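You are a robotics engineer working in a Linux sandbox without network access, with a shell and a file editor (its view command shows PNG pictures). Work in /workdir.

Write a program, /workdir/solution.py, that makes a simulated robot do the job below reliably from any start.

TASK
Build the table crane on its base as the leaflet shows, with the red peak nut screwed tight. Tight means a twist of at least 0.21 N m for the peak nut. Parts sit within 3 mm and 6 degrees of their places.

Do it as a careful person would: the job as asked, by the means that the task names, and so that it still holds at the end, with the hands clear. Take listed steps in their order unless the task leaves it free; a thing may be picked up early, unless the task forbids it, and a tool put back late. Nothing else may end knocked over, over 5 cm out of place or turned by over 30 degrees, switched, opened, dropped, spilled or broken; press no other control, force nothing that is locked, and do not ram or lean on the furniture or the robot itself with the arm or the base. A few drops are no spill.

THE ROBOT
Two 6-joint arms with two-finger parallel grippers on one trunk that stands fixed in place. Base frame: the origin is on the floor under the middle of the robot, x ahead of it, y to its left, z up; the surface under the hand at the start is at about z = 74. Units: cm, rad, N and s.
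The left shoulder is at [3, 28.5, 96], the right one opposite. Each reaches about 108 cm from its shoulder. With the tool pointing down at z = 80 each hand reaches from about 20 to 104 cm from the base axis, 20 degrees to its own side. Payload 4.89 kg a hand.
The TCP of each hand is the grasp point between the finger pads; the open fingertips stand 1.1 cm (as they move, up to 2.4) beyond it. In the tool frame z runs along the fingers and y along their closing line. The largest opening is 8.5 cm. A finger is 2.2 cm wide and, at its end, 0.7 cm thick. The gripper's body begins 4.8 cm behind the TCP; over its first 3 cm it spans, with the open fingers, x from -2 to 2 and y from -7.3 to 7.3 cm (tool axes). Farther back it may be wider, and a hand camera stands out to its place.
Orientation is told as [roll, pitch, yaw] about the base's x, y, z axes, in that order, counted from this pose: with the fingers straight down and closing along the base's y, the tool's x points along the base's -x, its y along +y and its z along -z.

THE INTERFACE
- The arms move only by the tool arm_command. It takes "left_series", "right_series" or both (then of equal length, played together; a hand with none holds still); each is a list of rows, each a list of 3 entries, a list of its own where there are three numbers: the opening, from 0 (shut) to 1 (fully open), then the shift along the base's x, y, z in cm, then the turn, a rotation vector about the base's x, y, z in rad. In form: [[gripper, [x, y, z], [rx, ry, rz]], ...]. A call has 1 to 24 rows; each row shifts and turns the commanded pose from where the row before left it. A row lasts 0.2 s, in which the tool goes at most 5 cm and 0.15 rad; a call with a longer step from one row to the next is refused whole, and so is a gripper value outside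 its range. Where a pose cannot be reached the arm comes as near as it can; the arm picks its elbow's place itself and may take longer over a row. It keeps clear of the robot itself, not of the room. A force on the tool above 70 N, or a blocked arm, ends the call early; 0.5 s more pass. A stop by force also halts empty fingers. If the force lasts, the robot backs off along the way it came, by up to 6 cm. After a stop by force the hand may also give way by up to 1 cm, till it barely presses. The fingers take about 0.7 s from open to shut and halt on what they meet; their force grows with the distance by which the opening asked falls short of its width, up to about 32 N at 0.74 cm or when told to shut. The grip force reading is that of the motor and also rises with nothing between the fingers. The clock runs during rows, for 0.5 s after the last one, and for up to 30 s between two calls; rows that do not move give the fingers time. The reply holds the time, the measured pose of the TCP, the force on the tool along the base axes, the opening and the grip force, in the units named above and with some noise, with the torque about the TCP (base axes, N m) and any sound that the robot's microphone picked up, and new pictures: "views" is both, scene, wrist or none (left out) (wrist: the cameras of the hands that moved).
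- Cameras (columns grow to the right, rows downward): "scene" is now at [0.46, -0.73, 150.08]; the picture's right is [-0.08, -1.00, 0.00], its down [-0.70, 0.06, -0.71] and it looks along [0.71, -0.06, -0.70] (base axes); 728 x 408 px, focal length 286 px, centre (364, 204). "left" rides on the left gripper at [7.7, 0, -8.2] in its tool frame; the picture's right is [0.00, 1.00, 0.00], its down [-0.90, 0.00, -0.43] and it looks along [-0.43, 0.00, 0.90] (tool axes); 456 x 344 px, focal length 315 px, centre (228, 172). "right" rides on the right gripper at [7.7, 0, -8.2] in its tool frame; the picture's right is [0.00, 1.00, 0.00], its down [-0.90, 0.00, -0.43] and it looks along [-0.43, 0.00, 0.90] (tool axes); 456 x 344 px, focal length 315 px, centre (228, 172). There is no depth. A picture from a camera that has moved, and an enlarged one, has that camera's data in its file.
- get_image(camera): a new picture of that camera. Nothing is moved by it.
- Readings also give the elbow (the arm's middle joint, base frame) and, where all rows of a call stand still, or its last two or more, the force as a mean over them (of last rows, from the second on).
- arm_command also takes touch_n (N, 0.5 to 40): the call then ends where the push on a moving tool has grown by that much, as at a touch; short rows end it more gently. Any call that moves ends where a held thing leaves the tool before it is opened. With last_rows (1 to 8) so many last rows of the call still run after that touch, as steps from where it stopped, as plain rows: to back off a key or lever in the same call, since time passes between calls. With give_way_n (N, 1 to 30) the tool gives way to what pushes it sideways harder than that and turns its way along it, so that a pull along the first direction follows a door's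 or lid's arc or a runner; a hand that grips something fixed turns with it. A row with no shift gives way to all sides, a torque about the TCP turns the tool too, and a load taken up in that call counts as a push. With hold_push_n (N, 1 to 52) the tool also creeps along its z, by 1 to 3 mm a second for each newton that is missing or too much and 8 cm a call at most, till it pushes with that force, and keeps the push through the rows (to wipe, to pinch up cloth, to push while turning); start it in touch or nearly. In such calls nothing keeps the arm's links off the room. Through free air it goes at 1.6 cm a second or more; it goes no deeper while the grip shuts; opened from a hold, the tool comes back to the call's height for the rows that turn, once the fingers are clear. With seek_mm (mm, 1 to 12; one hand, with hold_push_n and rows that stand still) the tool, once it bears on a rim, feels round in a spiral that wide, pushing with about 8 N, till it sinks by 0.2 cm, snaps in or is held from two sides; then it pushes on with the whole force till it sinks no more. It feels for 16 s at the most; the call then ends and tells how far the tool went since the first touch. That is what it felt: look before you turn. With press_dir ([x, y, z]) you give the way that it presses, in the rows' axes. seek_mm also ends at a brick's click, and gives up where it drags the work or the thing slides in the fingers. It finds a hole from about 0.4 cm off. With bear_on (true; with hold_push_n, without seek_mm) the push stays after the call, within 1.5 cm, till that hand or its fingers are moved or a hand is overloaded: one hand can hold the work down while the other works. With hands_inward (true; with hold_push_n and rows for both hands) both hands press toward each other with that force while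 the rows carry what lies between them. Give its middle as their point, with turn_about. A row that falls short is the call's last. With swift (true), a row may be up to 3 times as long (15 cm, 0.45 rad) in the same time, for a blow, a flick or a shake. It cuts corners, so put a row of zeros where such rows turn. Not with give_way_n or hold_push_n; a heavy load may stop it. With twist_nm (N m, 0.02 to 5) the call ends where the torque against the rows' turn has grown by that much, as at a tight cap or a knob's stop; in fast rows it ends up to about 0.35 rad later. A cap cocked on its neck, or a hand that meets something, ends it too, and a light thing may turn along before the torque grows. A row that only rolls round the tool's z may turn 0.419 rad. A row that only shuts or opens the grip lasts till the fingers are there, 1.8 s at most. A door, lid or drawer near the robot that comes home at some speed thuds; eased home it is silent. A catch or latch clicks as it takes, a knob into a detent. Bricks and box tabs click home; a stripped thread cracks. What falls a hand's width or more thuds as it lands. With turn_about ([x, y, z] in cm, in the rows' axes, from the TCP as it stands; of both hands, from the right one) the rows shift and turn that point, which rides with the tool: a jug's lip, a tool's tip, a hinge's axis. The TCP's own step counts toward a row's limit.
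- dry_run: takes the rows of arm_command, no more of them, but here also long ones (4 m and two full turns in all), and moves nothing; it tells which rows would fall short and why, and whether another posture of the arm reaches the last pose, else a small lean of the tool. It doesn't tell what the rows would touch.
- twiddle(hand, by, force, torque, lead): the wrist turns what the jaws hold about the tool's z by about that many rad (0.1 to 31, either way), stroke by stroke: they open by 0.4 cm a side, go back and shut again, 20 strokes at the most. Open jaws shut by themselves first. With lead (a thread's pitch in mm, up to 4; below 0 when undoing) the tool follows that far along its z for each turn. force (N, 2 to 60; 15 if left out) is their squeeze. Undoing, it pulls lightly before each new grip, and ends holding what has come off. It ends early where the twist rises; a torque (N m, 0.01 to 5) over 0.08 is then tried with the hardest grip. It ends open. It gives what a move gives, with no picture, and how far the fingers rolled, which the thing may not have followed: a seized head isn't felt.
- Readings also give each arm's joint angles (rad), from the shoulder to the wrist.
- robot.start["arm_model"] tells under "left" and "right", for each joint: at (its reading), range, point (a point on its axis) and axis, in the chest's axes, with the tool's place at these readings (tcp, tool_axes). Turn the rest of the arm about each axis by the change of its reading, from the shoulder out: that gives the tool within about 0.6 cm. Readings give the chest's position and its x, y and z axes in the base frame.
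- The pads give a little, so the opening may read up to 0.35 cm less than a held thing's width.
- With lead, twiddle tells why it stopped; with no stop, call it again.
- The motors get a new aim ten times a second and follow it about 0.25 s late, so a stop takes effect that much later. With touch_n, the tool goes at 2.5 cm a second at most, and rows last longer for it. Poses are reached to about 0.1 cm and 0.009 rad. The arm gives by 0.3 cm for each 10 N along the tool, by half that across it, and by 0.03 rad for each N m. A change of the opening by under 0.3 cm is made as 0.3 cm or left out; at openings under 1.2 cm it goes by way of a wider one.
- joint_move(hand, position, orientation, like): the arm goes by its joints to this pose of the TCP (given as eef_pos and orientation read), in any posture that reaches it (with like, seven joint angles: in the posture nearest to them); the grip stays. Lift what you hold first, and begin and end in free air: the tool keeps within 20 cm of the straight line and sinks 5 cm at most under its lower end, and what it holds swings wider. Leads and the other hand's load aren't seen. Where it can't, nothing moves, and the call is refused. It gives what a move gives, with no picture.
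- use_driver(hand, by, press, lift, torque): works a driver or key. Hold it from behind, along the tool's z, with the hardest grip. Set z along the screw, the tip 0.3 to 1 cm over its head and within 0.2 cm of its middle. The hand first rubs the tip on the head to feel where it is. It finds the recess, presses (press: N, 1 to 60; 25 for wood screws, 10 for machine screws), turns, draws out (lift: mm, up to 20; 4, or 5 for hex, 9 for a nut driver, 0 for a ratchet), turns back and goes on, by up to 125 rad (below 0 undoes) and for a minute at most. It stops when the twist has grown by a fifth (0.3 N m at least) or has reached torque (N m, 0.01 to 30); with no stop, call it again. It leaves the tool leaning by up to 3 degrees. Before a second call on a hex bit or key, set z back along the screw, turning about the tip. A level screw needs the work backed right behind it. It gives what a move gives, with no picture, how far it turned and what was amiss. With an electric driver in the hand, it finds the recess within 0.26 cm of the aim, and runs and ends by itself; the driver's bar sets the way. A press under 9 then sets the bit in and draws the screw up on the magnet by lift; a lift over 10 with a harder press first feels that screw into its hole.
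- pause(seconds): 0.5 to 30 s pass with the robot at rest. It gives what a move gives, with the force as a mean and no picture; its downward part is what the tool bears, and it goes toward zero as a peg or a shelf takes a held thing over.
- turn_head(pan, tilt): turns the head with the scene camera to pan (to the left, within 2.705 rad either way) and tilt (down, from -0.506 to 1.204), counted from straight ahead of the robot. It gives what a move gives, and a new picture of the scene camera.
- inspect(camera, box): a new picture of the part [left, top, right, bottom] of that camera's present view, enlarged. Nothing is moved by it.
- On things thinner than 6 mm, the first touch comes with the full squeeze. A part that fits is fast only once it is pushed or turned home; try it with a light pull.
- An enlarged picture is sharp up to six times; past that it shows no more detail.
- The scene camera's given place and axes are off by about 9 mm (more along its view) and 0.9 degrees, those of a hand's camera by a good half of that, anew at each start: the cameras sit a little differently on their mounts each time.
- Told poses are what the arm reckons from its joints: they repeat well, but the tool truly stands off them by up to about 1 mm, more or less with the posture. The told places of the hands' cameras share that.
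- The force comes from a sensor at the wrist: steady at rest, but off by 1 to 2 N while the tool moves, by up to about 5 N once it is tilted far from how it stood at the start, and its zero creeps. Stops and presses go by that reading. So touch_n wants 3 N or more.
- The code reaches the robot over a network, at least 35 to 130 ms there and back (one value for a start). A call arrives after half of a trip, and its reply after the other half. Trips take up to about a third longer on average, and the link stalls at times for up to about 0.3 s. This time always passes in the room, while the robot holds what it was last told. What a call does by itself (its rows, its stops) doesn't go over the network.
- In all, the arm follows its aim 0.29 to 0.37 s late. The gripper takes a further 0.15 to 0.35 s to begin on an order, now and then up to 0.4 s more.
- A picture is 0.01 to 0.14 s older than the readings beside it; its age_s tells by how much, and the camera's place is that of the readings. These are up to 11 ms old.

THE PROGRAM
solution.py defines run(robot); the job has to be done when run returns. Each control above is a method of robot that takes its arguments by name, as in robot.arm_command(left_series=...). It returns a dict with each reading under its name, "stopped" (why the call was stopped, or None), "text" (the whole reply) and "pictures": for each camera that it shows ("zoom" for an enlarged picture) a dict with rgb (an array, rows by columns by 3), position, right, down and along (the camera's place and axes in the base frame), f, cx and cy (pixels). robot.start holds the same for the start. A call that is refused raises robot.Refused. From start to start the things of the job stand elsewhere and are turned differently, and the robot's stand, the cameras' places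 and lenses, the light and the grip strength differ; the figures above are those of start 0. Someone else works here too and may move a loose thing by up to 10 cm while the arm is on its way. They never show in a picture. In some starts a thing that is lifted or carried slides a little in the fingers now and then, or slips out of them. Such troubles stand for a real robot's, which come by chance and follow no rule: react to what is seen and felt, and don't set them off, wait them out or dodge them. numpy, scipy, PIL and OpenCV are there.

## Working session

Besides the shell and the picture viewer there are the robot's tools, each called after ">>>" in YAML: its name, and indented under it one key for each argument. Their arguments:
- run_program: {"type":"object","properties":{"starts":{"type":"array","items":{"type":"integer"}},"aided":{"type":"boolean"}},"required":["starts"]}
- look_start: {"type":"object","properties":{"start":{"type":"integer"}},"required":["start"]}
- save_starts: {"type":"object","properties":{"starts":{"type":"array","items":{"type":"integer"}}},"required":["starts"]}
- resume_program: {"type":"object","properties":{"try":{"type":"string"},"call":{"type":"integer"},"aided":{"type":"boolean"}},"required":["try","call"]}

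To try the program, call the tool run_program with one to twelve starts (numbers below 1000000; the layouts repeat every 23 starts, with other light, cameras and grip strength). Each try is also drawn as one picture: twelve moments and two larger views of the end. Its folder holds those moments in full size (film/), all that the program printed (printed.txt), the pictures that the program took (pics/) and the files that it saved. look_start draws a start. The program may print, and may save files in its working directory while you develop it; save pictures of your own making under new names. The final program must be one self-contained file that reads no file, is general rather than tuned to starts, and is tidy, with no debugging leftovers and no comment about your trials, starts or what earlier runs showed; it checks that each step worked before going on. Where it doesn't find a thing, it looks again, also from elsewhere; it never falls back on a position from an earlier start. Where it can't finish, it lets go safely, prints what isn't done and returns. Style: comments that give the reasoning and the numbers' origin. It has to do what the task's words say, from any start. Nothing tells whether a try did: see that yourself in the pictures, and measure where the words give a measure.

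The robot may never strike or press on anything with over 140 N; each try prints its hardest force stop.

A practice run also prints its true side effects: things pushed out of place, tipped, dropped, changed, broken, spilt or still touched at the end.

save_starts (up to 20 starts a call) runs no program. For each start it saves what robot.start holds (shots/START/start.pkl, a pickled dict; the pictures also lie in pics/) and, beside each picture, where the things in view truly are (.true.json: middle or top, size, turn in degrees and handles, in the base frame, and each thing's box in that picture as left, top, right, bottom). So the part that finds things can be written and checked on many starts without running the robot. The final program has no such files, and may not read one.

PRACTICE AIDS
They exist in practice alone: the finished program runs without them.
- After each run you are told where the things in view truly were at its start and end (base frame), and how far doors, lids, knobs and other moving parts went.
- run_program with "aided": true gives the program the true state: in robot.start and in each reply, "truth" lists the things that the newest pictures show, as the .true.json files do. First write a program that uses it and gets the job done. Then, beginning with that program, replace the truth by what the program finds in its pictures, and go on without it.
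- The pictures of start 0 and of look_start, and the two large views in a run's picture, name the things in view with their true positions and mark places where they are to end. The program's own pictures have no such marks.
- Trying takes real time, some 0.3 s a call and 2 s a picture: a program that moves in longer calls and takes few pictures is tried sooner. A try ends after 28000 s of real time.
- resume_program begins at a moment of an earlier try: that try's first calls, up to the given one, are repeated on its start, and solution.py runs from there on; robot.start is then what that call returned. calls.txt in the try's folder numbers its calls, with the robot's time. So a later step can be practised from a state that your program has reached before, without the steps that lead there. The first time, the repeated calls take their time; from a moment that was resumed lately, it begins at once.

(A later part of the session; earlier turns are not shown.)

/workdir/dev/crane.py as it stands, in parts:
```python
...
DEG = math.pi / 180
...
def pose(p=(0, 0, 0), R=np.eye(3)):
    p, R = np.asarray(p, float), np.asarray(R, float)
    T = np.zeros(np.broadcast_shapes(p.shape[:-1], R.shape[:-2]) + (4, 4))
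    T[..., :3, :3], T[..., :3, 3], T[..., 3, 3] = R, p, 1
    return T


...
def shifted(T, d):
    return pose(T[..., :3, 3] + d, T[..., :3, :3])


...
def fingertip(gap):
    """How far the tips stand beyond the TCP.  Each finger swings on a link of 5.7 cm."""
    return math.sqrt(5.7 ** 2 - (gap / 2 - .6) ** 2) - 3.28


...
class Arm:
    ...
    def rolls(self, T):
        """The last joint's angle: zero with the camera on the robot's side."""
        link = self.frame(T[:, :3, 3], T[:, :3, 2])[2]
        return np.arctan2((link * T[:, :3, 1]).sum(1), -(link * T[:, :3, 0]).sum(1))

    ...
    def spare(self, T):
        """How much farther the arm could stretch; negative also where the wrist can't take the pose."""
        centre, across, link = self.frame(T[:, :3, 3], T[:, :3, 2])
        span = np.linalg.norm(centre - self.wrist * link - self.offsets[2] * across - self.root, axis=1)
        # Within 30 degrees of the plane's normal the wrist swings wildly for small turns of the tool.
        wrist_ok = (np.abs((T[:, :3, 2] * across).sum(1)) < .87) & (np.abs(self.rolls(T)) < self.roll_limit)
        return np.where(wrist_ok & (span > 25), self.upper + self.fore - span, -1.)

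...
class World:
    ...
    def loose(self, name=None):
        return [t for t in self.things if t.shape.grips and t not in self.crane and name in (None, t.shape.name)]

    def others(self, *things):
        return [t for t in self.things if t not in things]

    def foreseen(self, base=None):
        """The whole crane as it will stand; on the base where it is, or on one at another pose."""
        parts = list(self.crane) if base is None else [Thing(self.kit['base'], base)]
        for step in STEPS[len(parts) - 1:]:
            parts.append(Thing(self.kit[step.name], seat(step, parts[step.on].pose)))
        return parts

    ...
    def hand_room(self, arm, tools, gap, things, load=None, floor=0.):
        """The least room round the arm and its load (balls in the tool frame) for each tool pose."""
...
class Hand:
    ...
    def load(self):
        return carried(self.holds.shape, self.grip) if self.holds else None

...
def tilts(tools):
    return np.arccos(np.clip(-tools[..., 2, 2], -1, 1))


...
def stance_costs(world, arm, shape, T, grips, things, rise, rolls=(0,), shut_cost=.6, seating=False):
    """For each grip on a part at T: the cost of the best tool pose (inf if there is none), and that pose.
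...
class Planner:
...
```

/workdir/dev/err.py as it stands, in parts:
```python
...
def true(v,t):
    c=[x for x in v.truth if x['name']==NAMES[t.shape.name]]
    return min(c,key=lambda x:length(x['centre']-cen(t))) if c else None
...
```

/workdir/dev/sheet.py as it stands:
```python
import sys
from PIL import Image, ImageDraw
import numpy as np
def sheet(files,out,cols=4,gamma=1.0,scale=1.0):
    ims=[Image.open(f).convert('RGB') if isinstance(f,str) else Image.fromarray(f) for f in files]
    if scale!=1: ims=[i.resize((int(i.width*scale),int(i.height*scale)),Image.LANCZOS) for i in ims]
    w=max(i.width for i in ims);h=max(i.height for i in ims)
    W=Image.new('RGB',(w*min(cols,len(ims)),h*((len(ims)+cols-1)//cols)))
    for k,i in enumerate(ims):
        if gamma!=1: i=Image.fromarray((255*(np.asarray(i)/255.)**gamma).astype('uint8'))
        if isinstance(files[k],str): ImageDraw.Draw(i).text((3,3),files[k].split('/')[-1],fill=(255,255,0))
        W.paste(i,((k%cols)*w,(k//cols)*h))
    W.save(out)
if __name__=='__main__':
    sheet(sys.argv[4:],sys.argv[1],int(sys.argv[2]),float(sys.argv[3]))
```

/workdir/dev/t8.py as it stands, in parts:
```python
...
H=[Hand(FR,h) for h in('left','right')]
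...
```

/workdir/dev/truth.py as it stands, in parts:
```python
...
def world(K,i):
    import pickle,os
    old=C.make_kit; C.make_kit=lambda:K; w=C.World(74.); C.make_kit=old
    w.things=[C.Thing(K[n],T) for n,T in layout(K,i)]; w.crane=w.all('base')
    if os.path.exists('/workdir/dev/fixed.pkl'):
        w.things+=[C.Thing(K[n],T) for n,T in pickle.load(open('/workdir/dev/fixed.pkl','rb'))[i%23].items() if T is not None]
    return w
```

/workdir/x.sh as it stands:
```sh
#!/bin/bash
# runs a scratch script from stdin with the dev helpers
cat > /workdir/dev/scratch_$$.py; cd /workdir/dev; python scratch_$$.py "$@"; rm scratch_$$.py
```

```bash
cd /workdir; ./x.sh <<'EOF'
from vt import *
import t8
w=truth.world(K,10); P=Planner(w,t8.H)
base=w.crane[0]
crane=w.foreseen(shifted(base.pose,[-8,0,0]))
arm=t8.H[0].arm
for n in (11,12,13,14,15):
  part=crane[n]; print(part.shape.name)
  for g in part.shape.grips:
    if g.pitch>25*DEG and n!=13 or g.pitch>45*DEG: continue
    tools=part.pose@part.shape.alike@g.tool
    tools=tools[tilts(tools)<1.1]
    if not len(tools): continue
    ro=w.hand_room(arm,tools,g.open,crane[:n]); rc=w.hand_room(arm,tools,g.width,crane[:n])
    k=np.minimum(ro,rc).argmax()
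    print('  w%.1f p%.0f z%.2f cost %.2f open %.2f closed %.2f'%(g.width,g.pitch/DEG,g.tool[2,3]-fingertip(g.width)*math.cos(g.pitch),g.cost,ro[k],rc[k]))
EOF
```

```text
winch
  w2.6 p20 z0.88 cost 0.02 open 0.05 closed -0.24
  w2.6 p20 z1.25 cost 0.00 open 0.32 closed 0.13
  w2.6 p20 z1.58 cost 0.14 open 0.61 closed 0.46
  w2.6 p20 z1.87 cost 0.34 open 0.88 closed 0.74
  w2.6 p20 z2.10 cost 0.51 open 1.10 closed 0.98
  w2.6 p10 z0.82 cost 0.02 open 0.10 closed -0.16
  w2.6 p10 z1.21 cost 0.00 open 0.41 closed 0.23
  w2.6 p10 z1.56 cost 0.14 open 0.73 closed 0.58
  w2.6 p10 z1.85 cost 0.33 open 1.01 closed 0.88
  w2.6 p10 z2.10 cost 0.50 open 1.25 closed 1.12
  w2.6 p0 z0.80 cost 0.02 open 0.19 closed -0.04
  w2.6 p0 z1.20 cost 0.00 open 0.52 closed 0.36
  w2.6 p0 z1.55 cost 0.10 open 0.85 closed 0.71
  w2.6 p0 z1.85 cost 0.33 open 1.14 closed 1.01
  w2.6 p0 z2.10 cost 0.48 open 1.38 closed 1.26
  w2.6 p10 z0.82 cost 0.02 open 0.10 closed -0.16
  w2.6 p10 z1.21 cost 0.00 open 0.41 closed 0.23
  w2.6 p10 z1.56 cost 0.14 open 0.73 closed 0.58
  w2.6 p10 z1.85 cost 0.33 open 1.01 closed 0.88
  w2.6 p10 z2.10 cost 0.50 open 1.25 closed 1.12
  w2.6 p20 z0.88 cost 0.02 open 0.05 closed -0.24
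  w2.6 p20 z1.25 cost 0.00 open 0.32 closed 0.13
  w2.6 p20 z1.58 cost 0.14 open 0.61 closed 0.46
  w2.6 p20 z1.87 cost 0.34 open 0.88 closed 0.74
  w2.6 p20 z2.10 cost 0.51 open 1.10 closed 0.98
  w3.0 p20 z-0.57 cost 0.34 open -0.87 closed -0.86
  w3.0 p20 z-0.20 cost 0.32 open -0.79 closed -0.75
  w3.0 p20 z0.13 cost 0.41 open -0.72 closed -0.74
  w3.0 p20 z0.42 cost 0.62 open -0.65 closed -0.71
  w3.0 p20 z0.65 cost 0.86 open -0.56 closed -0.47
  w3.0 p10 z-0.63 cost 0.34 open -1.04 closed -0.98
  w3.0 p10 z-0.24 cost 0.32 open -1.03 closed -0.81
  w3.0 p10 z0.11 cost 0.38 open -1.04 closed -0.76
  w3.0 p10 z0.40 cost 0.62 open -0.92 closed -0.62
  w3.0 p10 z0.65 cost 0.86 open -0.74 closed -0.56
  w3.0 p0 z-0.65 cost 0.32 open -1.13 closed -0.98
  w3.0 p0 z-0.25 cost 0.30 open -1.04 closed -0.89
  w3.0 p0 z0.10 cost 0.32 open -1.04 closed -0.74
  w3.0 p0 z0.40 cost 0.63 open -1.01 closed -0.62
  w3.0 p0 z0.65 cost 0.85 open -0.76 closed -0.59
  w3.0 p10 z-0.63 cost 0.34 open -1.04 closed -0.98
  w3.0 p10 z-0.24 cost 0.32 open -1.03 closed -0.81
  w3.0 p10 z0.11 cost 0.38 open -1.04 closed -0.76
  w3.0 p10 z0.40 cost 0.62 open -0.92 closed -0.62
  w3.0 p10 z0.65 cost 0.86 open -0.74 closed -0.56
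  w3.0 p20 z-0.57 cost 0.34 open -0.87 closed -0.86
  w3.0 p20 z-0.20 cost 0.32 open -0.79 closed -0.75
  w3.0 p20 z0.13 cost 0.41 open -0.72 closed -0.74
  w3.0 p20 z0.42 cost 0.62 open -0.65 closed -0.71
  w3.0 p20 z0.65 cost 0.86 open -0.56 closed -0.47
cab
  w3.0 p20 z0.68 cost 0.02 open 0.47 closed 0.36
  w3.0 p20 z1.05 cost 0.00 open 0.84 closed 0.73
  w3.0 p20 z1.38 cost 0.07 open 1.17 closed 0.88
  w3.0 p20 z1.67 cost 0.27 open 1.38 closed 1.01
  w3.0 p20 z1.90 cost 0.44 open 1.50 closed 1.16
  w3.0 p20 z2.18 cost 0.64 open 1.67 closed 1.37
  w3.0 p10 z0.62 cost 0.02 open 0.56 closed 0.44
  w3.0 p10 z1.01 cost 0.00 open 0.95 closed 0.82
  w3.0 p10 z1.36 cost 0.06 open 1.26 closed 0.93
  w3.0 p10 z1.65 cost 0.26 open 1.31 closed 1.09
  w3.0 p10 z1.90 cost 0.43 open 1.37 closed 1.25
  w3.0 p10 z2.20 cost 0.62 open 1.49 closed 1.44
  w3.0 p0 z0.60 cost 0.02 open 0.68 closed 0.56
  w3.0 p0 z1.00 cost 0.00 open 1.07 closed 0.85
  w3.0 p0 z1.35 cost 0.02 open 1.27 closed 0.98
  w3.0 p0 z1.65 cost 0.18 open 1.27 closed 1.16
  w3.0 p0 z1.90 cost 0.43 open 1.27 closed 1.26
  w3.0 p0 z2.20 cost 0.60 open 1.33 closed 1.29
  w3.0 p10 z0.62 cost 0.02 open 0.56 closed 0.44
  w3.0 p10 z1.01 cost 0.00 open 0.95 closed 0.82
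  w3.0 p10 z1.36 cost 0.06 open 1.26 closed 0.93
  w3.0 p10 z1.65 cost 0.26 open 1.31 closed 1.09
  w3.0 p10 z1.90 cost 0.43 open 1.37 closed 1.25
  w3.0 p10 z2.20 cost 0.62 open 1.49 closed 1.44
  w3.0 p20 z0.68 cost 0.02 open 0.47 closed 0.36
  w3.0 p20 z1.05 cost 0.00 open 0.84 closed 0.73
  w3.0 p20 z1.38 cost 0.07 open 1.17 closed 0.88
  w3.0 p20 z1.67 cost 0.27 open 1.38 closed 1.01
  w3.0 p20 z1.90 cost 0.44 open 1.50 closed 1.16
  w3.0 p20 z2.18 cost 0.64 open 1.67 closed 1.37
  w2.8 p20 z0.68 cost 0.02 open -1.23 closed -1.32
  w2.8 p20 z1.05 cost 0.00 open -1.24 closed -1.16
  w2.8 p20 z1.38 cost 0.04 open -1.33 closed -1.41
  w2.8 p20 z1.67 cost 0.24 open -1.06 closed -1.13
  w2.8 p20 z1.90 cost 0.41 open -0.97 closed -0.90
  w2.8 p20 z2.18 cost 0.61 open -0.68 closed -0.66
  w2.8 p10 z0.62 cost 0.02 open -1.35 closed -1.33
  w2.8 p10 z1.01 cost 0.00 open -1.26 closed -1.16
  w2.8 p10 z1.36 cost 0.05 open -1.30 closed -1.39
  w2.8 p10 z1.65 cost 0.24 open -1.18 closed -1.25
  w2.8 p10 z1.90 cost 0.41 open -1.04 closed -1.02
  w2.8 p10 z2.20 cost 0.61 open -0.74 closed -0.73
  w2.8 p0 z0.60 cost 0.02 open -1.35 closed -1.45
  w2.8 p0 z1.00 cost 0.00 open -1.14 closed -1.05
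  w2.8 p0 z1.35 cost 0.03 open -1.41 closed -1.40
  w2.8 p0 z1.65 cost 0.20 open -1.17 closed -1.20
  w2.8 p0 z1.90 cost 0.44 open -0.92 closed -0.97
  w2.8 p0 z2.20 cost 0.60 open -0.79 closed -0.72
  w2.8 p10 z0.62 cost 0.02 open -1.35 closed -1.33
  w2.8 p10 z1.01 cost 0.00 open -1.26 closed -1.16
  w2.8 p10 z1.36 cost 0.05 open -1.30 closed -1.39
  w2.8 p10 z1.65 cost 0.24 open -1.18 closed -1.25
  w2.8 p10 z1.90 cost 0.41 open -1.04 closed -1.02
  w2.8 p10 z2.20 cost 0.61 open -0.74 closed -0.73
  w2.8 p20 z0.68 cost 0.02 open -1.23 closed -1.32
  w2.8 p20 z1.05 cost 0.00 open -1.24 closed -1.16
  w2.8 p20 z1.38 cost 0.04 open -1.33 closed -1.41
  w2.8 p20 z1.67 cost 0.24 open -1.06 closed -1.13
  w2.8 p20 z1.90 cost 0.41 open -0.97 closed -0.90
  w2.8 p20 z2.18 cost 0.61 open -0.68 closed -0.66
hook
  w2.4 p40 z-0.05 cost 0.02 open 0.18 closed -0.20
  w2.4 p40 z0.18 cost 0.06 open 0.30 closed -0.20
  w2.4 p40 z-0.27 cost 0.06 open -0.05 closed -0.20
  w2.4 p40 z0.26 cost 0.00 open 0.30 closed -0.20
  w2.4 p40 z0.49 cost 0.03 open 0.36 closed -0.07
  w2.4 p40 z0.04 cost 0.03 open 0.30 closed -0.20
  w2.4 p40 z0.53 cost 0.02 open 0.38 closed -0.04
  w2.4 p40 z0.75 cost 0.05 open 0.51 closed 0.17
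  w2.4 p40 z0.30 cost 0.05 open 0.19 closed -0.19
  w2.4 p40 z0.76 cost 0.24 open 0.51 closed 0.17
  w2.4 p40 z0.98 cost 0.27 open 0.67 closed 0.39
  w2.4 p40 z0.53 cost 0.27 open 0.39 closed -0.03
  w2.4 p30 z-0.18 cost 0.02 open 0.30 closed -0.20
  w2.4 p30 z-0.00 cost 0.06 open 0.30 closed -0.20
  w2.4 p30 z-0.35 cost 0.06 open 0.30 closed -0.20
  w2.4 p30 z0.17 cost 0.00 open 0.31 closed -0.19
  w2.4 p30 z0.35 cost 0.03 open 0.37 closed -0.07
  w2.4 p30 z-0.00 cost 0.03 open 0.30 closed -0.20
  w2.4 p30 z0.47 cost 0.02 open 0.43 closed 0.04
  w2.4 p30 z0.65 cost 0.05 open 0.54 closed 0.21
  w2.4 p30 z0.30 cost 0.05 open 0.35 closed -0.11
  w2.4 p30 z0.73 cost 0.25 open 0.60 closed 0.29
  w2.4 p30 z0.91 cost 0.29 open 0.71 closed 0.40
  w2.4 p30 z0.56 cost 0.29 open 0.48 closed 0.12
  w2.4 p20 z-0.27 cost 0.02 open 0.30 closed -0.20
  w2.4 p20 z0.10 cost 0.00 open 0.34 closed -0.14
  w2.4 p20 z0.43 cost 0.02 open 0.50 closed 0.14
  w2.4 p20 z0.72 cost 0.29 open 0.70 closed 0.39
  w2.4 p10 z-0.33 cost 0.02 open 0.30 closed -0.20
  w2.4 p10 z0.06 cost 0.00 open 0.38 closed -0.06
  w2.4 p10 z0.41 cost 0.02 open 0.58 closed 0.25
  w2.4 p10 z0.70 cost 0.29 open 0.65 closed 0.34
  w2.4 p0 z-0.35 cost 0.02 open 0.30 closed -0.20
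  w2.4 p0 z0.05 cost 0.00 open 0.44 closed 0.05
  w2.4 p0 z0.40 cost 0.02 open 0.62 closed 0.32
  w2.4 p0 z0.70 cost 0.25 open 0.62 closed 0.32
  w2.4 p10 z-0.33 cost 0.02 open 0.30 closed -0.20
  w2.4 p10 z0.06 cost 0.00 open 0.38 closed -0.06
  w2.4 p10 z0.41 cost 0.02 open 0.58 closed 0.25
  w2.4 p10 z0.70 cost 0.29 open 0.65 closed 0.34
  w2.4 p20 z-0.27 cost 0.62 open 0.30 closed -0.20
  w2.4 p20 z0.10 cost 0.60 open 0.34 closed -0.14
  w2.4 p20 z0.43 cost 0.62 open 0.50 closed 0.14
  w2.4 p20 z0.72 cost 0.89 open 0.70 closed 0.39
  w2.4 p30 z-0.18 cost 0.62 open 0.30 closed -0.20
  w2.4 p30 z-0.35 cost 0.66 open 0.30 closed -0.20
  w2.4 p30 z-0.00 cost 0.66 open 0.30 closed -0.20
  w2.4 p30 z0.17 cost 0.60 open 0.31 closed -0.19
  w2.4 p30 z-0.00 cost 0.64 open 0.30 closed -0.20
  w2.4 p30 z0.35 cost 0.64 open 0.37 closed -0.07
  w2.4 p30 z0.47 cost 0.62 open 0.43 closed 0.04
  w2.4 p30 z0.30 cost 0.65 open 0.35 closed -0.11
  w2.4 p30 z0.65 cost 0.65 open 0.54 closed 0.21
  w2.4 p30 z0.73 cost 0.85 open 0.60 closed 0.29
  w2.4 p30 z0.56 cost 0.89 open 0.48 closed 0.12
  w2.4 p30 z0.91 cost 0.89 open 0.71 closed 0.40
  w2.4 p40 z-0.05 cost 0.62 open 0.30 closed -0.20
  w2.4 p40 z-0.27 cost 0.66 open 0.30 closed -0.20
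  w2.4 p40 z0.18 cost 0.66 open 0.30 closed -0.20
  w2.4 p40 z0.26 cost 0.60 open 0.30 closed -0.20
  w2.4 p40 z0.04 cost 0.64 open 0.30 closed -0.20
  w2.4 p40 z0.49 cost 0.64 open 0.36 closed -0.07
  w2.4 p40 z0.53 cost 0.62 open 0.38 closed -0.04
  w2.4 p40 z0.30 cost 0.65 open 0.31 closed -0.19
  w2.4 p40 z0.75 cost 0.65 open 0.51 closed 0.17
  w2.4 p40 z0.76 cost 0.84 open 0.51 closed 0.17
  w2.4 p40 z0.53 cost 0.87 open 0.39 closed -0.03
  w2.4 p40 z0.98 cost 0.87 open 0.67 closed 0.39
counterweight
  w2.8 p20 z0.78 cost 0.02 open 0.11 closed -0.34
  w2.8 p20 z1.15 cost 0.01 open 0.31 closed 0.03
  w2.8 p20 z1.48 cost 0.19 open 0.57 closed 0.36
  w2.8 p20 z1.77 cost 0.39 open 0.83 closed 0.64
  w2.8 p20 z2.00 cost 0.55 open 1.05 closed 0.88
  w2.8 p10 z0.72 cost 0.02 open 0.14 closed -0.26
  w2.8 p10 z1.11 cost 0.01 open 0.39 closed 0.13
  w2.8 p10 z1.46 cost 0.21 open 0.68 closed 0.48
  w2.8 p10 z1.75 cost 0.39 open 0.95 closed 0.78
  w2.8 p10 z2.00 cost 0.55 open 1.19 closed 1.02
  w2.8 p0 z0.70 cost 0.02 open 0.20 closed -0.14
  w2.8 p0 z1.10 cost 0.00 open 0.49 closed 0.26
  w2.8 p0 z1.45 cost 0.20 open 0.80 closed 0.61
  w2.8 p0 z1.75 cost 0.41 open 1.08 closed 0.91
  w2.8 p0 z2.00 cost 0.55 open 1.32 closed 1.09
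  w2.8 p10 z0.72 cost 0.02 open 0.14 closed -0.26
  w2.8 p10 z1.11 cost 0.01 open 0.39 closed 0.13
  w2.8 p10 z1.46 cost 0.21 open 0.68 closed 0.48
  w2.8 p10 z1.75 cost 0.39 open 0.95 closed 0.78
  w2.8 p10 z2.00 cost 0.55 open 1.19 closed 1.02
  w2.8 p20 z0.78 cost 0.02 open 0.11 closed -0.34
  w2.8 p20 z1.15 cost 0.01 open 0.31 closed 0.03
  w2.8 p20 z1.48 cost 0.19 open 0.57 closed 0.36
  w2.8 p20 z1.77 cost 0.39 open 0.83 closed 0.64
  w2.8 p20 z2.00 cost 0.55 open 1.05 closed 0.88
  w1.2 p20 z0.78 cost 0.22 open -0.32 closed -0.34
  w1.2 p20 z1.15 cost 0.20 open -0.09 closed 0.03
  w1.2 p20 z1.48 cost 0.29 open 0.00 closed 0.36
  w1.2 p20 z1.77 cost 0.50 open 0.02 closed 0.51
  w1.2 p20 z2.00 cost 0.66 open 0.01 closed 0.51
  w1.2 p20 z2.28 cost 0.86 open 0.02 closed 0.52
  w1.2 p10 z0.72 cost 0.22 open -0.24 closed -0.26
  w1.2 p10 z1.11 cost 0.20 open -0.06 closed 0.13
  w1.2 p10 z1.46 cost 0.31 open 0.04 closed 0.48
  w1.2 p10 z1.75 cost 0.51 open 0.06 closed 0.54
  w1.2 p10 z2.00 cost 0.68 open 0.04 closed 0.53
  w1.2 p10 z2.30 cost 0.88 open 0.10 closed 0.56
  w1.2 p0 z0.70 cost 0.22 open -0.12 closed -0.14
  w1.2 p0 z1.10 cost 0.20 open 0.01 closed 0.26
  w1.2 p0 z1.45 cost 0.33 open 0.13 closed 0.58
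  w1.2 p0 z1.75 cost 0.55 open 0.13 closed 0.58
  w1.2 p0 z2.00 cost 0.70 open 0.14 closed 0.58
  w1.2 p10 z0.72 cost 0.22 open -0.24 closed -0.26
  w1.2 p10 z1.11 cost 0.20 open -0.06 closed 0.13
  w1.2 p10 z1.46 cost 0.31 open 0.04 closed 0.48
  w1.2 p10 z1.75 cost 0.51 open 0.06 closed 0.54
  w1.2 p10 z2.00 cost 0.68 open 0.04 closed 0.53
  w1.2 p10 z2.30 cost 0.88 open 0.10 closed 0.56
  w1.2 p20 z0.78 cost 0.22 open -0.32 closed -0.34
  w1.2 p20 z1.15 cost 0.20 open -0.09 closed 0.03
  w1.2 p20 z1.48 cost 0.29 open 0.00 closed 0.36
  w1.2 p20 z1.77 cost 0.50 open 0.02 closed 0.51
  w1.2 p20 z2.00 cost 0.66 open 0.01 closed 0.51
  w1.2 p20 z2.28 cost 0.86 open 0.02 closed 0.52
counterweight
  w2.8 p20 z0.78 cost 0.02 open 0.11 closed -0.34
  w2.8 p20 z1.15 cost 0.01 open 0.31 closed 0.03
  w2.8 p20 z1.48 cost 0.19 open 0.57 closed 0.22
  w2.8 p20 z1.77 cost 0.39 open 0.69 closed 0.30
  w2.8 p20 z2.00 cost 0.55 open 0.74 closed 0.36
  w2.8 p10 z0.72 cost 0.02 open 0.14 closed -0.26
  w2.8 p10 z1.11 cost 0.01 open 0.39 closed 0.13
  w2.8 p10 z1.46 cost 0.21 open 0.63 closed 0.22
  w2.8 p10 z1.75 cost 0.39 open 0.66 closed 0.26
  w2.8 p10 z2.00 cost 0.55 open 0.68 closed 0.29
  w2.8 p0 z0.70 cost 0.02 open 0.20 closed -0.14
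  w2.8 p0 z1.10 cost 0.00 open 0.49 closed 0.24
  w2.8 p0 z1.45 cost 0.20 open 0.64 closed 0.24
  w2.8 p0 z1.75 cost 0.41 open 0.64 closed 0.24
  w2.8 p0 z2.00 cost 0.55 open 0.64 closed 0.24
  w2.8 p10 z0.72 cost 0.02 open 0.14 closed -0.26
  w2.8 p10 z1.11 cost 0.01 open 0.39 closed 0.13
  w2.8 p10 z1.46 cost 0.21 open 0.63 closed 0.22
  w2.8 p10 z1.75 cost 0.39 open 0.66 closed 0.26
  w2.8 p10 z2.00 cost 0.55 open 0.68 closed 0.29
  w2.8 p20 z0.78 cost 0.02 open 0.11 closed -0.34
  w2.8 p20 z1.15 cost 0.01 open 0.31 closed 0.03
  w2.8 p20 z1.48 cost 0.19 open 0.57 closed 0.22
  w2.8 p20 z1.77 cost 0.39 open 0.69 closed 0.30
  w2.8 p20 z2.00 cost 0.55 open 0.74 closed 0.36
  w1.2 p20 z0.78 cost 0.22 open -0.95 closed -0.46
  w1.2 p20 z1.15 cost 0.20 open -0.95 closed -0.45
  w1.2 p20 z1.48 cost 0.29 open -0.94 closed -0.45
  w1.2 p20 z1.77 cost 0.50 open -0.91 closed -0.44
  w1.2 p20 z2.00 cost 0.66 open -0.68 closed -0.44
  w1.2 p20 z2.28 cost 0.86 open -0.64 closed -0.39
  w1.2 p10 z0.72 cost 0.22 open -0.95 closed -0.46
  w1.2 p10 z1.11 cost 0.20 open -0.94 closed -0.45
  w1.2 p10 z1.46 cost 0.31 open -0.94 closed -0.44
  w1.2 p10 z1.75 cost 0.51 open -0.77 closed -0.44
  w1.2 p10 z2.00 cost 0.68 open -0.64 closed -0.44
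  w1.2 p10 z2.30 cost 0.88 open -0.64 closed -0.24
  w1.2 p0 z0.70 cost 0.22 open -0.95 closed -0.45
  w1.2 p0 z1.10 cost 0.20 open -0.94 closed -0.45
  w1.2 p0 z1.45 cost 0.33 open -0.94 closed -0.44
  w1.2 p0 z1.75 cost 0.55 open -0.65 closed -0.44
  w1.2 p0 z2.00 cost 0.70 open -0.64 closed -0.39
  w1.2 p10 z0.72 cost 0.22 open -0.95 closed -0.46
  w1.2 p10 z1.11 cost 0.20 open -0.94 closed -0.45
  w1.2 p10 z1.46 cost 0.31 open -0.94 closed -0.44
  w1.2 p10 z1.75 cost 0.51 open -0.77 closed -0.44
  w1.2 p10 z2.00 cost 0.68 open -0.64 closed -0.44
  w1.2 p10 z2.30 cost 0.88 open -0.64 closed -0.24
  w1.2 p20 z0.78 cost 0.22 open -0.95 closed -0.45
  w1.2 p20 z1.15 cost 0.20 open -0.95 closed -0.45
  w1.2 p20 z1.48 cost 0.29 open -0.94 closed -0.45
  w1.2 p20 z1.77 cost 0.50 open -0.91 closed -0.44
  w1.2 p20 z2.00 cost 0.66 open -0.68 closed -0.44
  w1.2 p20 z2.28 cost 0.86 open -0.64 closed -0.39
```

```bash
cd /workdir; ./x.sh <<'EOF'
from vt import *
import t8
w=truth.world(K,10); P=Planner(w,t8.H)
base=w.crane[0]
fixed=w.others(*w.crane,*w.loose())
crane=w.foreseen(shifted(base.pose,[-8,0,0]))
n=15; part=crane[n]; print(part.pose)
for arm in (t8.H[0].arm,t8.H[1].arm):
  for g in part.shape.grips:
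    if g.pitch>15*DEG or g.width<2: continue
    tools=part.pose@part.shape.alike@g.tool
    tools=tools[tilts(tools)<1.1]
    if not len(tools): continue
    print('p%.0f z%.2f'%(g.pitch/DEG,g.tool[2,3]-fingertip(g.width)*math.cos(g.pitch)),arm.spare(tools),arm.rolls(tools),w.hand_room(arm,tools,g.open,fixed+crane[:n]),w.hand_room(arm,tools,g.width,fixed+crane[:n]),
      stance_costs(w,arm,part.shape,part.pose,[g],fixed+crane[:n],1.8,seating=True)[0],stance_costs(w,arm,part.shape,part.pose,[g],fixed+crane[:n],1.8)[0])
EOF
```

```text
[[-0.996  0.087  0.    91.709]
 [-0.087 -0.996  0.     6.637]
 [ 0.     0.     1.    94.5  ]
 [ 0.     0.     0.     1.   ]]
p10 z0.72 [-8.286  0.206] [ 2.827 -0.345] [0.142 0.142] [-0.259 -0.259] [inf] [inf]
p10 z1.11 [-8.465  0.149] [ 2.828 -0.345] [0.39 0.39] [0.135 0.135] [inf] [inf]
p10 z1.46 [-8.623  0.098] [ 2.828 -0.346] [0.63  0.609] [0.219 0.176] [inf] [inf]
p10 z1.75 [-8.759  0.053] [ 2.828 -0.346] [0.656 0.606] [0.258 0.202] [inf] [inf]
p10 z2.00 [-8.873  0.015] [ 2.828 -0.346] [0.679 0.588] [0.291 0.172] [inf] [inf]
p0 z0.70 [-4.001 -4.001] [ 2.808 -0.334] [0.201 0.201] [-0.14 -0.14] [inf] [inf]
p0 z1.10 [-4.122 -4.122] [ 2.808 -0.334] [0.493 0.493] [0.238 0.238] [inf] [inf]
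p0 z1.45 [-4.23 -4.23] [ 2.808 -0.334] [0.635 0.635] [0.238 0.238] [inf] [inf]
p0 z1.75 [-4.323 -4.323] [ 2.808 -0.334] [0.635 0.635] [0.238 0.238] [inf] [inf]
p0 z2.00 [-4.401 -4.401] [ 2.808 -0.334] [0.635 0.635] [0.238 0.238] [inf] [inf]
p10 z0.72 [ 0.206 -8.286] [ 2.796 -0.314] [0.142 0.142] [-0.259 -0.259] [inf] [inf]
p10 z1.11 [ 0.149 -8.465] [ 2.796 -0.314] [0.39 0.39] [0.135 0.135] [inf] [inf]
p10 z1.46 [ 0.098 -8.623] [ 2.796 -0.314] [0.609 0.63 ] [0.176 0.219] [inf] [inf]
p10 z1.75 [ 0.053 -8.759] [ 2.796 -0.314] [0.606 0.656] [0.202 0.258] [inf] [inf]
p10 z2.00 [ 0.015 -8.873] [ 2.796 -0.313] [0.588 0.679] [0.172 0.291] [inf] [inf]
p10 z0.72 [-14.013  -5.349] [-2.866  0.302] [0.142 0.142] [-0.259 -0.259] [inf] [inf]
p10 z1.11 [-14.187  -5.397] [-2.866  0.302] [0.39 0.39] [0.135 0.135] [inf] [inf]
p10 z1.46 [-14.34  -5.44] [-2.866  0.302] [0.63  0.609] [0.219 0.176] [inf] [inf]
p10 z1.75 [-14.472  -5.477] [-2.866  0.302] [0.656 0.606] [0.258 0.202] [inf] [inf]
p10 z2.00 [-14.583  -5.51 ] [-2.866  0.302] [0.679 0.588] [0.291 0.172] [inf] [inf]
p0 z0.70 [-9.637 -9.637] [-2.849  0.292] [0.201 0.201] [-0.14 -0.14] [inf] [inf]
p0 z1.10 [-9.75 -9.75] [-2.849  0.292] [0.493 0.493] [0.238 0.238] [inf] [inf]
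p0 z1.45 [-9.851 -9.851] [-2.849  0.292] [0.635 0.635] [0.238 0.238] [inf] [inf]
p0 z1.75 [-9.939 -9.939] [-2.849  0.292] [0.635 0.635] [0.238 0.238] [inf] [inf]
p0 z2.00 [-10.012 -10.012] [-2.849  0.292] [0.635 0.635] [0.238 0.238] [inf] [inf]
p10 z0.72 [ -5.349 -14.013] [-2.84   0.276] [0.142 0.142] [-0.259 -0.259] [inf] [inf]
p10 z1.11 [ -5.397 -14.187] [-2.84   0.276] [0.39 0.39] [0.135 0.135] [inf] [inf]
p10 z1.46 [ -5.44 -14.34] [-2.84   0.276] [0.609 0.63 ] [0.176 0.219] [inf] [inf]
p10 z1.75 [ -5.477 -14.472] [-2.839  0.275] [0.606 0.656] [0.202 0.258] [inf] [inf]
p10 z2.00 [ -5.51  -14.583] [-2.839  0.275] [0.588 0.679] [0.172 0.291] [inf] [inf]
```

```bash
cd /workdir; grep -n "STEPS" src/*.py dev/mock.py dev/harness.py dev/truth.py dev/err.py dev/t8.py | grep -v "^src/d_world.py:1[0-9]:"; cat dev/err.py; for s in 0 1 2 3 4 5 6; do python - <<EOF
import json
d=json.load(open('/workdir/shots/$s/pics/000_scene.true.json'))
d=d if isinstance(d,list) else d.get('things',d)
for t in d:
    if 'hook' in str(t.get('name','')): print($s,t)
EOF
done
```

```text
src/d_world.py:20:COUNTS = collections.Counter(['base', 'stand'] + [step.name for step in STEPS])
src/d_world.py:42:    return max(number for number, step in enumerate(STEPS, 1) if step.name == shape.name)
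src/d_world.py:86:        for step in STEPS[len(parts) - 1:]:
src/d_world.py:93:        return STEPS[len(self.crane) - 1] if 0 < len(self.crane) <= len(STEPS) else None
src/d_world.py:138:        for step, part in zip(STEPS, self.crane[1:]):
src/f_plan.py:201:        step, part = STEPS[number - 1], (crane or self.world.foreseen())[number]
src/i_watch.py:260:            for step, part in list(zip(STEPS, world.crane[1:]))[::-1]:
src/i_watch.py:265:        for step, part in zip(STEPS, world.crane[1:]):
src/j_build.py:360:            views, seat_z = [hand.look()], seat(STEPS[NUT - 1], jib.pose)[2, 3]
src/j_build.py:371:                    nut.pose = seat(STEPS[NUT - 1], jib.pose)
src/j_build.py:421:        left = [step.name for step in STEPS[max(len(builder.world.crane) - 1, 0):]]
dev/t8.py:12:        rise=STEPS[len(w.crane)-1].depth+1 if m.final else LIFT
"""Development only: believed against true positions of the held part and the part below, in the tool's level frame."""
from vt import *
NAMES=dict(slab='ballast slab',mast='mast section',deck='slewing deck',jib='crane jib',cab='crane cab',winch='crane winch',hook='hook block',nut='peak nut',counterweight='counterweight',base='crane base')
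def cen(t):
    c=np.vstack([c for c,_ in t.shape.pieces]); m=(c.min(0)+c.max(0))/2
    return apply(t.pose,m[None])[0]
def true(v,t):
    c=[x for x in v.truth if x['name']==NAMES[t.shape.name]]
    return min(c,key=lambda x:length(x['centre']-cen(t))) if c else None
if __name__=='__main__':
  for run in sys.argv[1].split(','):
    V=load(run); print(run)
    for n,v in V.items():
        if v.held is not None and v.held.shape.name in sys.argv[2:] and v.tag in('ease_in','sag'):
            y=v.tool[:3,1]; A=np.array([unit(np.cross(y,UP)),y,UP]); x=true(v,v.held)
            out=[n,v.held.shape.name,'tilt %.0f'%(tilts(v.tool)/DEG),'true-believed',(A@(x['centre']-cen(v.held))).round(2),x['tilt']]
            for t in v.things:
                if t.shape.name in('deck','jib') and true(v,t): out+=[t.shape.name,(A@(true(v,t)['centre']-cen(t))).round(2),true(v,t)['tilt']]
            print(*out)
0 {'name': 'hook block', 'centre': [87.4, -20.0, 74.9], 'size': [2.4, 2.4, 6.6], 'yaw': -170.0, 'tilt': 80, 'foot_top_z': [72.9, 76.8], 'box': [381, 174, 398, 180]}
1 {'name': 'hook block', 'centre': [88.7, -23.9, 74.9], 'size': [2.4, 2.4, 6.6], 'yaw': -127.0, 'tilt': 80, 'foot_top_z': [72.9, 76.8], 'box': [415, 177, 426, 187]}
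2 {'name': 'hook block', 'centre': [91.6, -41.2, 74.9], 'size': [2.4, 2.4, 6.6], 'yaw': 170.0, 'tilt': 80, 'foot_top_z': [72.9, 76.8], 'box': [447, 180, 463, 187]}
3 {'name': 'hook block', 'centre': [68.0, 2.3, 74.9], 'size': [2.4, 2.4, 6.6], 'yaw': -2.0, 'tilt': 80, 'foot_top_z': [72.9, 76.8], 'box': [339, 216, 358, 223]}
4 {'name': 'hook block', 'centre': [67.6, -20.7, 74.9], 'size': [2.4, 2.4, 6.6], 'yaw': -1.0, 'tilt': 80, 'foot_top_z': [72.9, 76.8], 'box': [409, 220, 428, 227]}
5 {'name': 'hook block', 'centre': [83.4, -18.8, 74.9], 'size': [2.4, 2.4, 6.6], 'yaw': 82.0, 'tilt': 80, 'foot_top_z': [72.9, 76.8], 'box': [412, 181, 419, 198]}
6 {'name': 'hook block', 'centre': [76.3, -15.0, 74.9], 'size': [2.4, 2.4, 6.6], 'yaw': -154.0, 'tilt': 80, 'foot_top_z': [72.9, 76.8], 'box': [420, 203, 439, 211]}
```

```bash
cd /workdir; cat src/g_view.py; cat dev/truth.py
```

```text
# ------------------------------------------------------------------- seeing

COLOURS = ['table', 'orange', 'red', 'yellow', 'blue', 'stone', 'white', 'paper', 'dark', 'black']
TABLE_COLOUR = np.array([.75, 1, .89], np.float32)    # the table's green in white light


def ramp(x, zero, one):
    return np.clip((x - zero) / (one - zero), 0, 1)


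def table_colour(image):
    """The table's colour in a picture, or None.  Warm or cold light moves red against blue, but not green against both."""
    r, g, b = np.log(image[::3, ::3] + 1).transpose(2, 0, 1)
    table = (np.abs(2 * g - r - b - .42) < .17) & (np.abs(b - r - .2) < .35) & (g > 4.1)
    return np.median(image[::3, ::3][table], 0) if table.mean() > .06 else None


def sort_colours(image):
    """For each of COLOURS, how much each pixel looks like it.  The image is scaled to the table's colour.

    The limits lie midway between the colours that the parts show in sun and shade.
    """
    red, green, blue = image.transpose(2, 0, 1)
    light, tint = image.mean(2), 2 * green - red - blue
    r, g, b = np.log(image + .06).transpose(2, 0, 1)
    # The table's tint is 0.36; grey sides pick up a third of that from it.
    grey = ramp(tint, .23, .15) * ramp(np.abs(r - b), .6, .35)
    window = ramp(b - r, .3, .5) * ramp(light, .4, .3) * ramp(b - g, .3, .15)
    return {'table': ramp(tint, .17, .25) * ramp(np.abs(r - b + .17), .35, .25),
            'orange': ramp(r - b, .4, .9) * ramp(r - g, .25, .45) * ramp(r - g, 1.15, .9),
            'red': ramp(r - g, .5, .9) * ramp(g - b, .55, .3),
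            'yellow': ramp(g - b, .45, .9) * ramp(r - g, .5, .35),
            'blue': ramp(b - g, .15, .35) * ramp(b - r, .4, .8),
            'stone': grey * ramp(light, .12, .25) * ramp(light, 1.45, 1.25),
            'white': np.maximum(grey * (.8 * ramp(light, .25, .45) + .2 * ramp(light, 1.05, 1.2)), .8 * window),
            'paper': grey * ramp(light, .9, 1.1),
            'dark': grey * ramp(light, .1, .2) * ramp(light, .95, .75),
            'black': ramp(light, .45, .3) * ramp(np.abs(r - b), 1, .7)}


def entry(planes, origin, rays):
    """How far along each ray a convex hull begins; inf for a miss."""
    rate = rays @ planes[:, :3].T + 1e-12
    at = -(planes[:, :3] @ origin + planes[:, 3]) / rate
    near, far = np.where(rate < 0, at, 0).max(-1), np.where(rate > 0, at, np.inf).min(-1)
    return np.where(near < far, near, np.inf)


class View:
    """What a hand's camera sees with the tool at a pose; a picture is added once the hand is there."""

    def __init__(self, hand, tool, gap):
        self.hand, self.tool, self.gap = hand, tool, gap
        self.f, self.centre, self.size = hand.lens

    def expose(self, rgb):
        image = cv2.GaussianBlur(rgb.astype(np.float32), (0, 0), .8)
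        seen = table_colour(image)
        if seen is not None:
            self.hand.white = seen / TABLE_COLOUR
        self.image = image / self.hand.white
        self.colours = sort_colours(self.image)
        return self

    @property
    def camera(self):
        return self.tool @ self.hand.mount

    def project(self, points):
        """Pixels and depths of points."""
        local = apply(inverse(self.camera), points)
        depth = np.maximum(local[..., 2], .1)
        return self.centre + self.f * local[..., :2] / depth[..., None], depth

    def frames(self, point):
        return (np.abs(self.project(point[None])[0] - self.centre) < self.size / 2).all()

    def rays(self, pixels):
        """Directions through pixels, each 1 cm of depth long."""
        return np.concatenate([(pixels - self.centre) / self.f, np.ones_like(pixels[..., :1])], -1) @ self.camera[:3, :3].T


class Sight:
    """What a view has to offer past the fingers and the things that are known already."""

    def __init__(self, view, things):
        self.view = view
        # Drawn at half size: the depth of the nearest known surface, and the number of its colour.
        half = view.size // 2
        depth, paint = np.full(half[::-1], 999, np.float32), np.zeros(half[::-1], np.uint8)
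        balls = np.vstack([pad_balls(view.gap), gripper_balls(view.gap) + [0, 0, 0, .25]])
        pixels, far = view.project(apply(view.tool, balls[:, :3]))
        for i in np.argsort(-far):
            if far[i] > 4:
                radius = int(view.f * balls[i, 3] / far[i] / 2 + 1)
                cv2.circle(depth, tuple(int(x) for x in pixels[i] / 2), radius, far[i] - balls[i, 3], -1)
        for thing in things:
            eye = apply(inverse(thing.pose), view.camera[None, :3, 3])[0]
            for planes, corners, colour in thing.shape.hulls:
                pixels = view.project(apply(thing.pose, corners))[0] / 2
                (u0, v0), (u1, v1) = np.clip([pixels.min(0), pixels.max(0) + 2], 0, half).astype(int)
                if u1 > u0 and v1 > v0:
                    rays = view.rays(2 * np.dstack(np.meshgrid(np.arange(u0, u1), np.arange(v0, v1))) + .5)
                    found = entry(planes, eye, rays @ thing.pose[:3, :3])
                    nearer = found < depth[v0:v1, u0:u1]
                    depth[v0:v1, u0:u1][nearer] = found[nearer]
                    paint[v0:v1, u0:u1][nearer] = COLOURS.index(colour) if colour in COLOURS else 0
        # Widened by 3 pixels, so that a known thing's own rim isn't taken for something else.
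        depth, paint = (cv2.resize(a, tuple(view.size), interpolation=cv2.INTER_NEAREST) for a in (depth, paint))
        self.front = cv2.erode(depth, np.ones((7, 7), np.uint8))
        self.paint = np.where(paint > 0, paint, cv2.dilate(paint, np.ones((7, 7), np.uint8)))
        self.maps = {}

    def evidence(self, colour, pixels, depth):
        """How much the pixels look like a new thing of this colour, and whether it could be seen there at that depth."""
        if colour not in self.maps:
            colours, own = self.view.colours, COLOURS.index(colour)
            explained = np.choose(self.paint, [np.float32(0)] + [colours[c] for c in COLOURS[1:]])
            self.maps[colour] = colours[colour] * (1 - explained), np.where((self.paint == own) & (own > 0), 0, self.front)
        likeness, front = self.maps[colour]
        return sample(likeness, pixels), sample(front, pixels, cv2.INTER_NEAREST) > depth


def sample(image, pixels, how=cv2.INTER_LINEAR):
    """Values of an image at rows x columns of pixel positions; 0 outside it."""
    pixels = np.clip(pixels, -9, 9999).astype(np.float32)
    return cv2.remap(image, pixels[..., 0], pixels[..., 1], how)


def fill(image, pixels, value):
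    """Paints the convex outline of some points, to a sixteenth of a pixel."""
    cv2.fillConvexPoly(image, cv2.convexHull((16 * np.clip(pixels, -999, 1999)).astype(np.int32)), value, shift=4)


class Marks:
    """The points on a part's edges that a view would show with the part at T."""

    def __init__(self, sight, shape, T):
        self.sight, self.view, self.shape, self.pose = sight, sight.view, shape, T
        view, edges, eye = sight.view, shape.edges, apply(inverse(T), sight.view.camera[None, :3, 3])[0]
        to_eye = unit(eye - edges[:, :3])
        facing = np.c_[(to_eye * edges[:, 6:9]).sum(1), (to_eye * edges[:, 9:12]).sum(1)]
        # An edge shows where it is on the outline, or is sharp and has both its faces in view.
        counts = edges[:, 13] * np.where((facing[:, 0] > 0) != (facing[:, 1] > 0), 1, edges[:, 12] * (facing.min(1) > .08))
        edges = np.c_[edges[:, :6], counts][counts > 0]
        for planes, _, _ in shape.hulls:
            edges = edges[entry(planes + [0, 0, 0, .02], eye, edges[:, :3] - eye) > 1]
        pixels, depth = view.project(apply(T, edges[:, :3]))
        free = (np.abs(pixels - view.centre) < view.size / 2 - 4).all(1) & (depth > 3)
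        free[free] = sight.front[tuple(pixels[free].astype(int).T[::-1])] > depth[free] - .5
        self.shown = edges[free, 6].sum() / (edges[:, 6].sum() + 1e-9)
        edges, self.pixels, self.depths = edges[free], pixels[free], depth[free]
        self.points = edges[:, :3]
        along = (view.project(apply(T, edges[:, :3] + .01 * edges[:, 3:6]))[0] - self.pixels) / .01
        self.lengths = edges[:, 6] * np.linalg.norm(along, axis=1)
        self.normals = unit(along)[:, ::-1] * [-1, 1]

    def across(self, steps):
        return self.pixels[:, None] + np.asarray(steps)[:, None] * self.normals[:, None]

    def edge_slopes(self, steps):
        """How fast the picture changes at steps across the edges."""
        along = self.normals[:, None, ::-1] * [1, -1]
        profile = sum(sample(self.view.image, self.across(steps) + k * along) for k in (-1.5, 0, 1.5)) / 3
        return np.linalg.norm(profile[:, 2:] - profile[:, :-2], axis=2) / 2

    def colour_slopes(self, steps):
        """How fast the part's own colour fades outward across its outline; scaled like a slope of the picture."""
        shape, label = self.shape, np.zeros(self.view.size[::-1], np.float32)
        for corners, colour in sorted(shape.pieces, key=lambda piece: piece[1] == shape.colour):
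            fill(label, self.view.project(apply(self.pose, corners))[0], 1 if colour == shape.colour else .5)
        outward = np.trunc(-np.diff(sample(label, self.across([-2.5, 2.5]), cv2.INTER_NEAREST)))
        likeness, shown = self.sight.evidence(shape.colour, self.across(steps), self.depths[:, None] - .5)
        likeness, shown = cv2.blur(likeness, (5, 1)), cv2.erode(shown.view(np.uint8), np.ones((1, 7)))
        return np.maximum(outward * (likeness[:, :-2] - likeness[:, 2:]), 0) * shown[:, 1:-1] * .25

    def match(self, reach, by_colour=False):
        """Pairs each point with an edge in the picture, up to about reach (cm) away."""
        self.spots, self.blur = self.pixels, 1.
        self.strength = self.offsets = np.zeros(len(self.pixels))
        if not len(self.pixels):
            return self
        span = reach * self.view.f / np.median(self.depths)
        self.blur = max(.3 * span, .6)
        steps = np.arange(-math.ceil(span) - 3, math.ceil(span) + 4)
        slope = (self.colour_slopes if by_colour else self.edge_slopes)(steps)
        before, here, after, steps = slope[:, :-2], slope[:, 1:-1], slope[:, 2:], steps[2:-2]
        merit = ((here >= before) & (here > after)) * np.sqrt(here) * np.exp(-.5 * (steps / (.6 * span + .5)) ** 2)
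        best = np.arange(len(merit)), merit.argmax(1)
        bend = np.minimum(before[best] - 2 * here[best] + after[best], -1e-9)
        self.offsets = steps[best[1]] + np.clip(.5 * (before[best] - after[best]) / bend, -.5, .5)
        self.spots = self.pixels + self.offsets[:, None] * self.normals
        # Grain makes slopes of up to 0.02 a pixel; a clear edge has 0.07.
        self.strength = ramp(here[best], .02, .07) * (merit[best] > 0)
        return self

    @property
    def weights(self):
        """About every 4 pixels of edge count as one measurement."""
        return self.strength * self.lengths / 4

    def misses(self, T):
        return ((self.view.project(apply(T, self.points))[0] - self.spots) * self.normals).sum(1) / self.blur


def settle(misses, weights, x, doubt, rounds=3):
    """Robust least squares for x, which is expected within doubt of zero."""
    for _ in range(rounds):
        r = misses(x)
        J = np.array([misses(x + 1e-5 * e) - r for e in np.eye(len(x))]) / 1e-5
        w = weights / (1 + r ** 2) ** 2
        x = x - np.linalg.solve(J * w @ J.T + np.diag(doubt ** -2.), J @ (w * r) + x / doubt ** 2)
    return x


def nudged(T, x, about, axes=np.eye(3)):
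    """T shifted by x[:3] and turned by x[3:] about a point; both are told in the given axes."""
    return shifted(turned_about(T, about, turn(axes @ x[3:])), axes @ x[:3])


def fit(shape, T, sights, doubt, reaches=(.5, .3, .15, .1), axes=np.eye(3), by_colour=False):
    """The pose near T at which a part's edges match the views best.  doubt: how far it may shift and turn."""
    x, about = np.zeros(6), apply(T, shape.middle[None])[0]
    for reach in reaches:
        marks = [Marks(sight, shape, nudged(T, x, about, axes)).match(reach, by_colour) for sight in sights]

        def misses(y):
            moved = nudged(T, y, about, axes)
            return np.concatenate([m.misses(moved) for m in marks])
        x = settle(misses, np.concatenate([m.weights for m in marks]), x, np.asarray(doubt, float))
    return nudged(T, x, about, axes)


"""Development only: true poses from the practice aids."""
import json,numpy as np
import crane as C
NAMES={'ballast slab':'slab','counterweight':'counterweight','crane base':'base','crane cab':'cab','crane jib':'jib','crane winch':'winch','hook block':'hook','mast section':'mast','peak nut':'nut','slewing deck':'deck'}
CEN={'slab':(0,0,.8),'counterweight':(0,0,1.5),'base':(0,0,1.9),'cab':(0,0,1.5),'jib':(3.6,0,1.1),'winch':(0,0,1.5),'hook':(0,0,-1.7),'mast':(0,0,3.3),'nut':(0,0,2.2),'deck':(0,-1.35,2.75)}
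def topose(K,t):
    n=NAMES[t['name']]; s=K[n]; yaw=np.radians(t['yaw'])
    if t['tilt']<8:
        R=C.spin(yaw)[:3,:3]
    else:
        r=s.rests[0]; h=np.arctan2(r[1,2],r[0,2]); want=yaw-(np.pi/2-.035 if n=='hook' else 0)
        R=(C.spin(want-h)@r)[:3,:3]
    T=C.pose(np.array(t['centre'])-R@CEN[n],R)
    if t['tilt']>=8: T[2,3]=74+s.rests[0][2,3]
    return n,T
def layout(K,i):
    th={}
    for c in('scene','left','right'):
        for t in json.load(open(f'/workdir/shots/{i%23}/pics/000_{c}.true.json'))['things']: th[(t['name'],tuple(t['centre']))]=t
    return [topose(K,t) for k,t in sorted(th.items())]
_K=None
def world(K,i):
    import pickle,os
    old=C.make_kit; C.make_kit=lambda:K; w=C.World(74.); C.make_kit=old
    w.things=[C.Thing(K[n],T) for n,T in layout(K,i)]; w.crane=w.all('base')
    if os.path.exists('/workdir/dev/fixed.pkl'):
        w.things+=[C.Thing(K[n],T) for n,T in pickle.load(open('/workdir/dev/fixed.pkl','rb'))[i%23].items() if T is not None]
    return w
```

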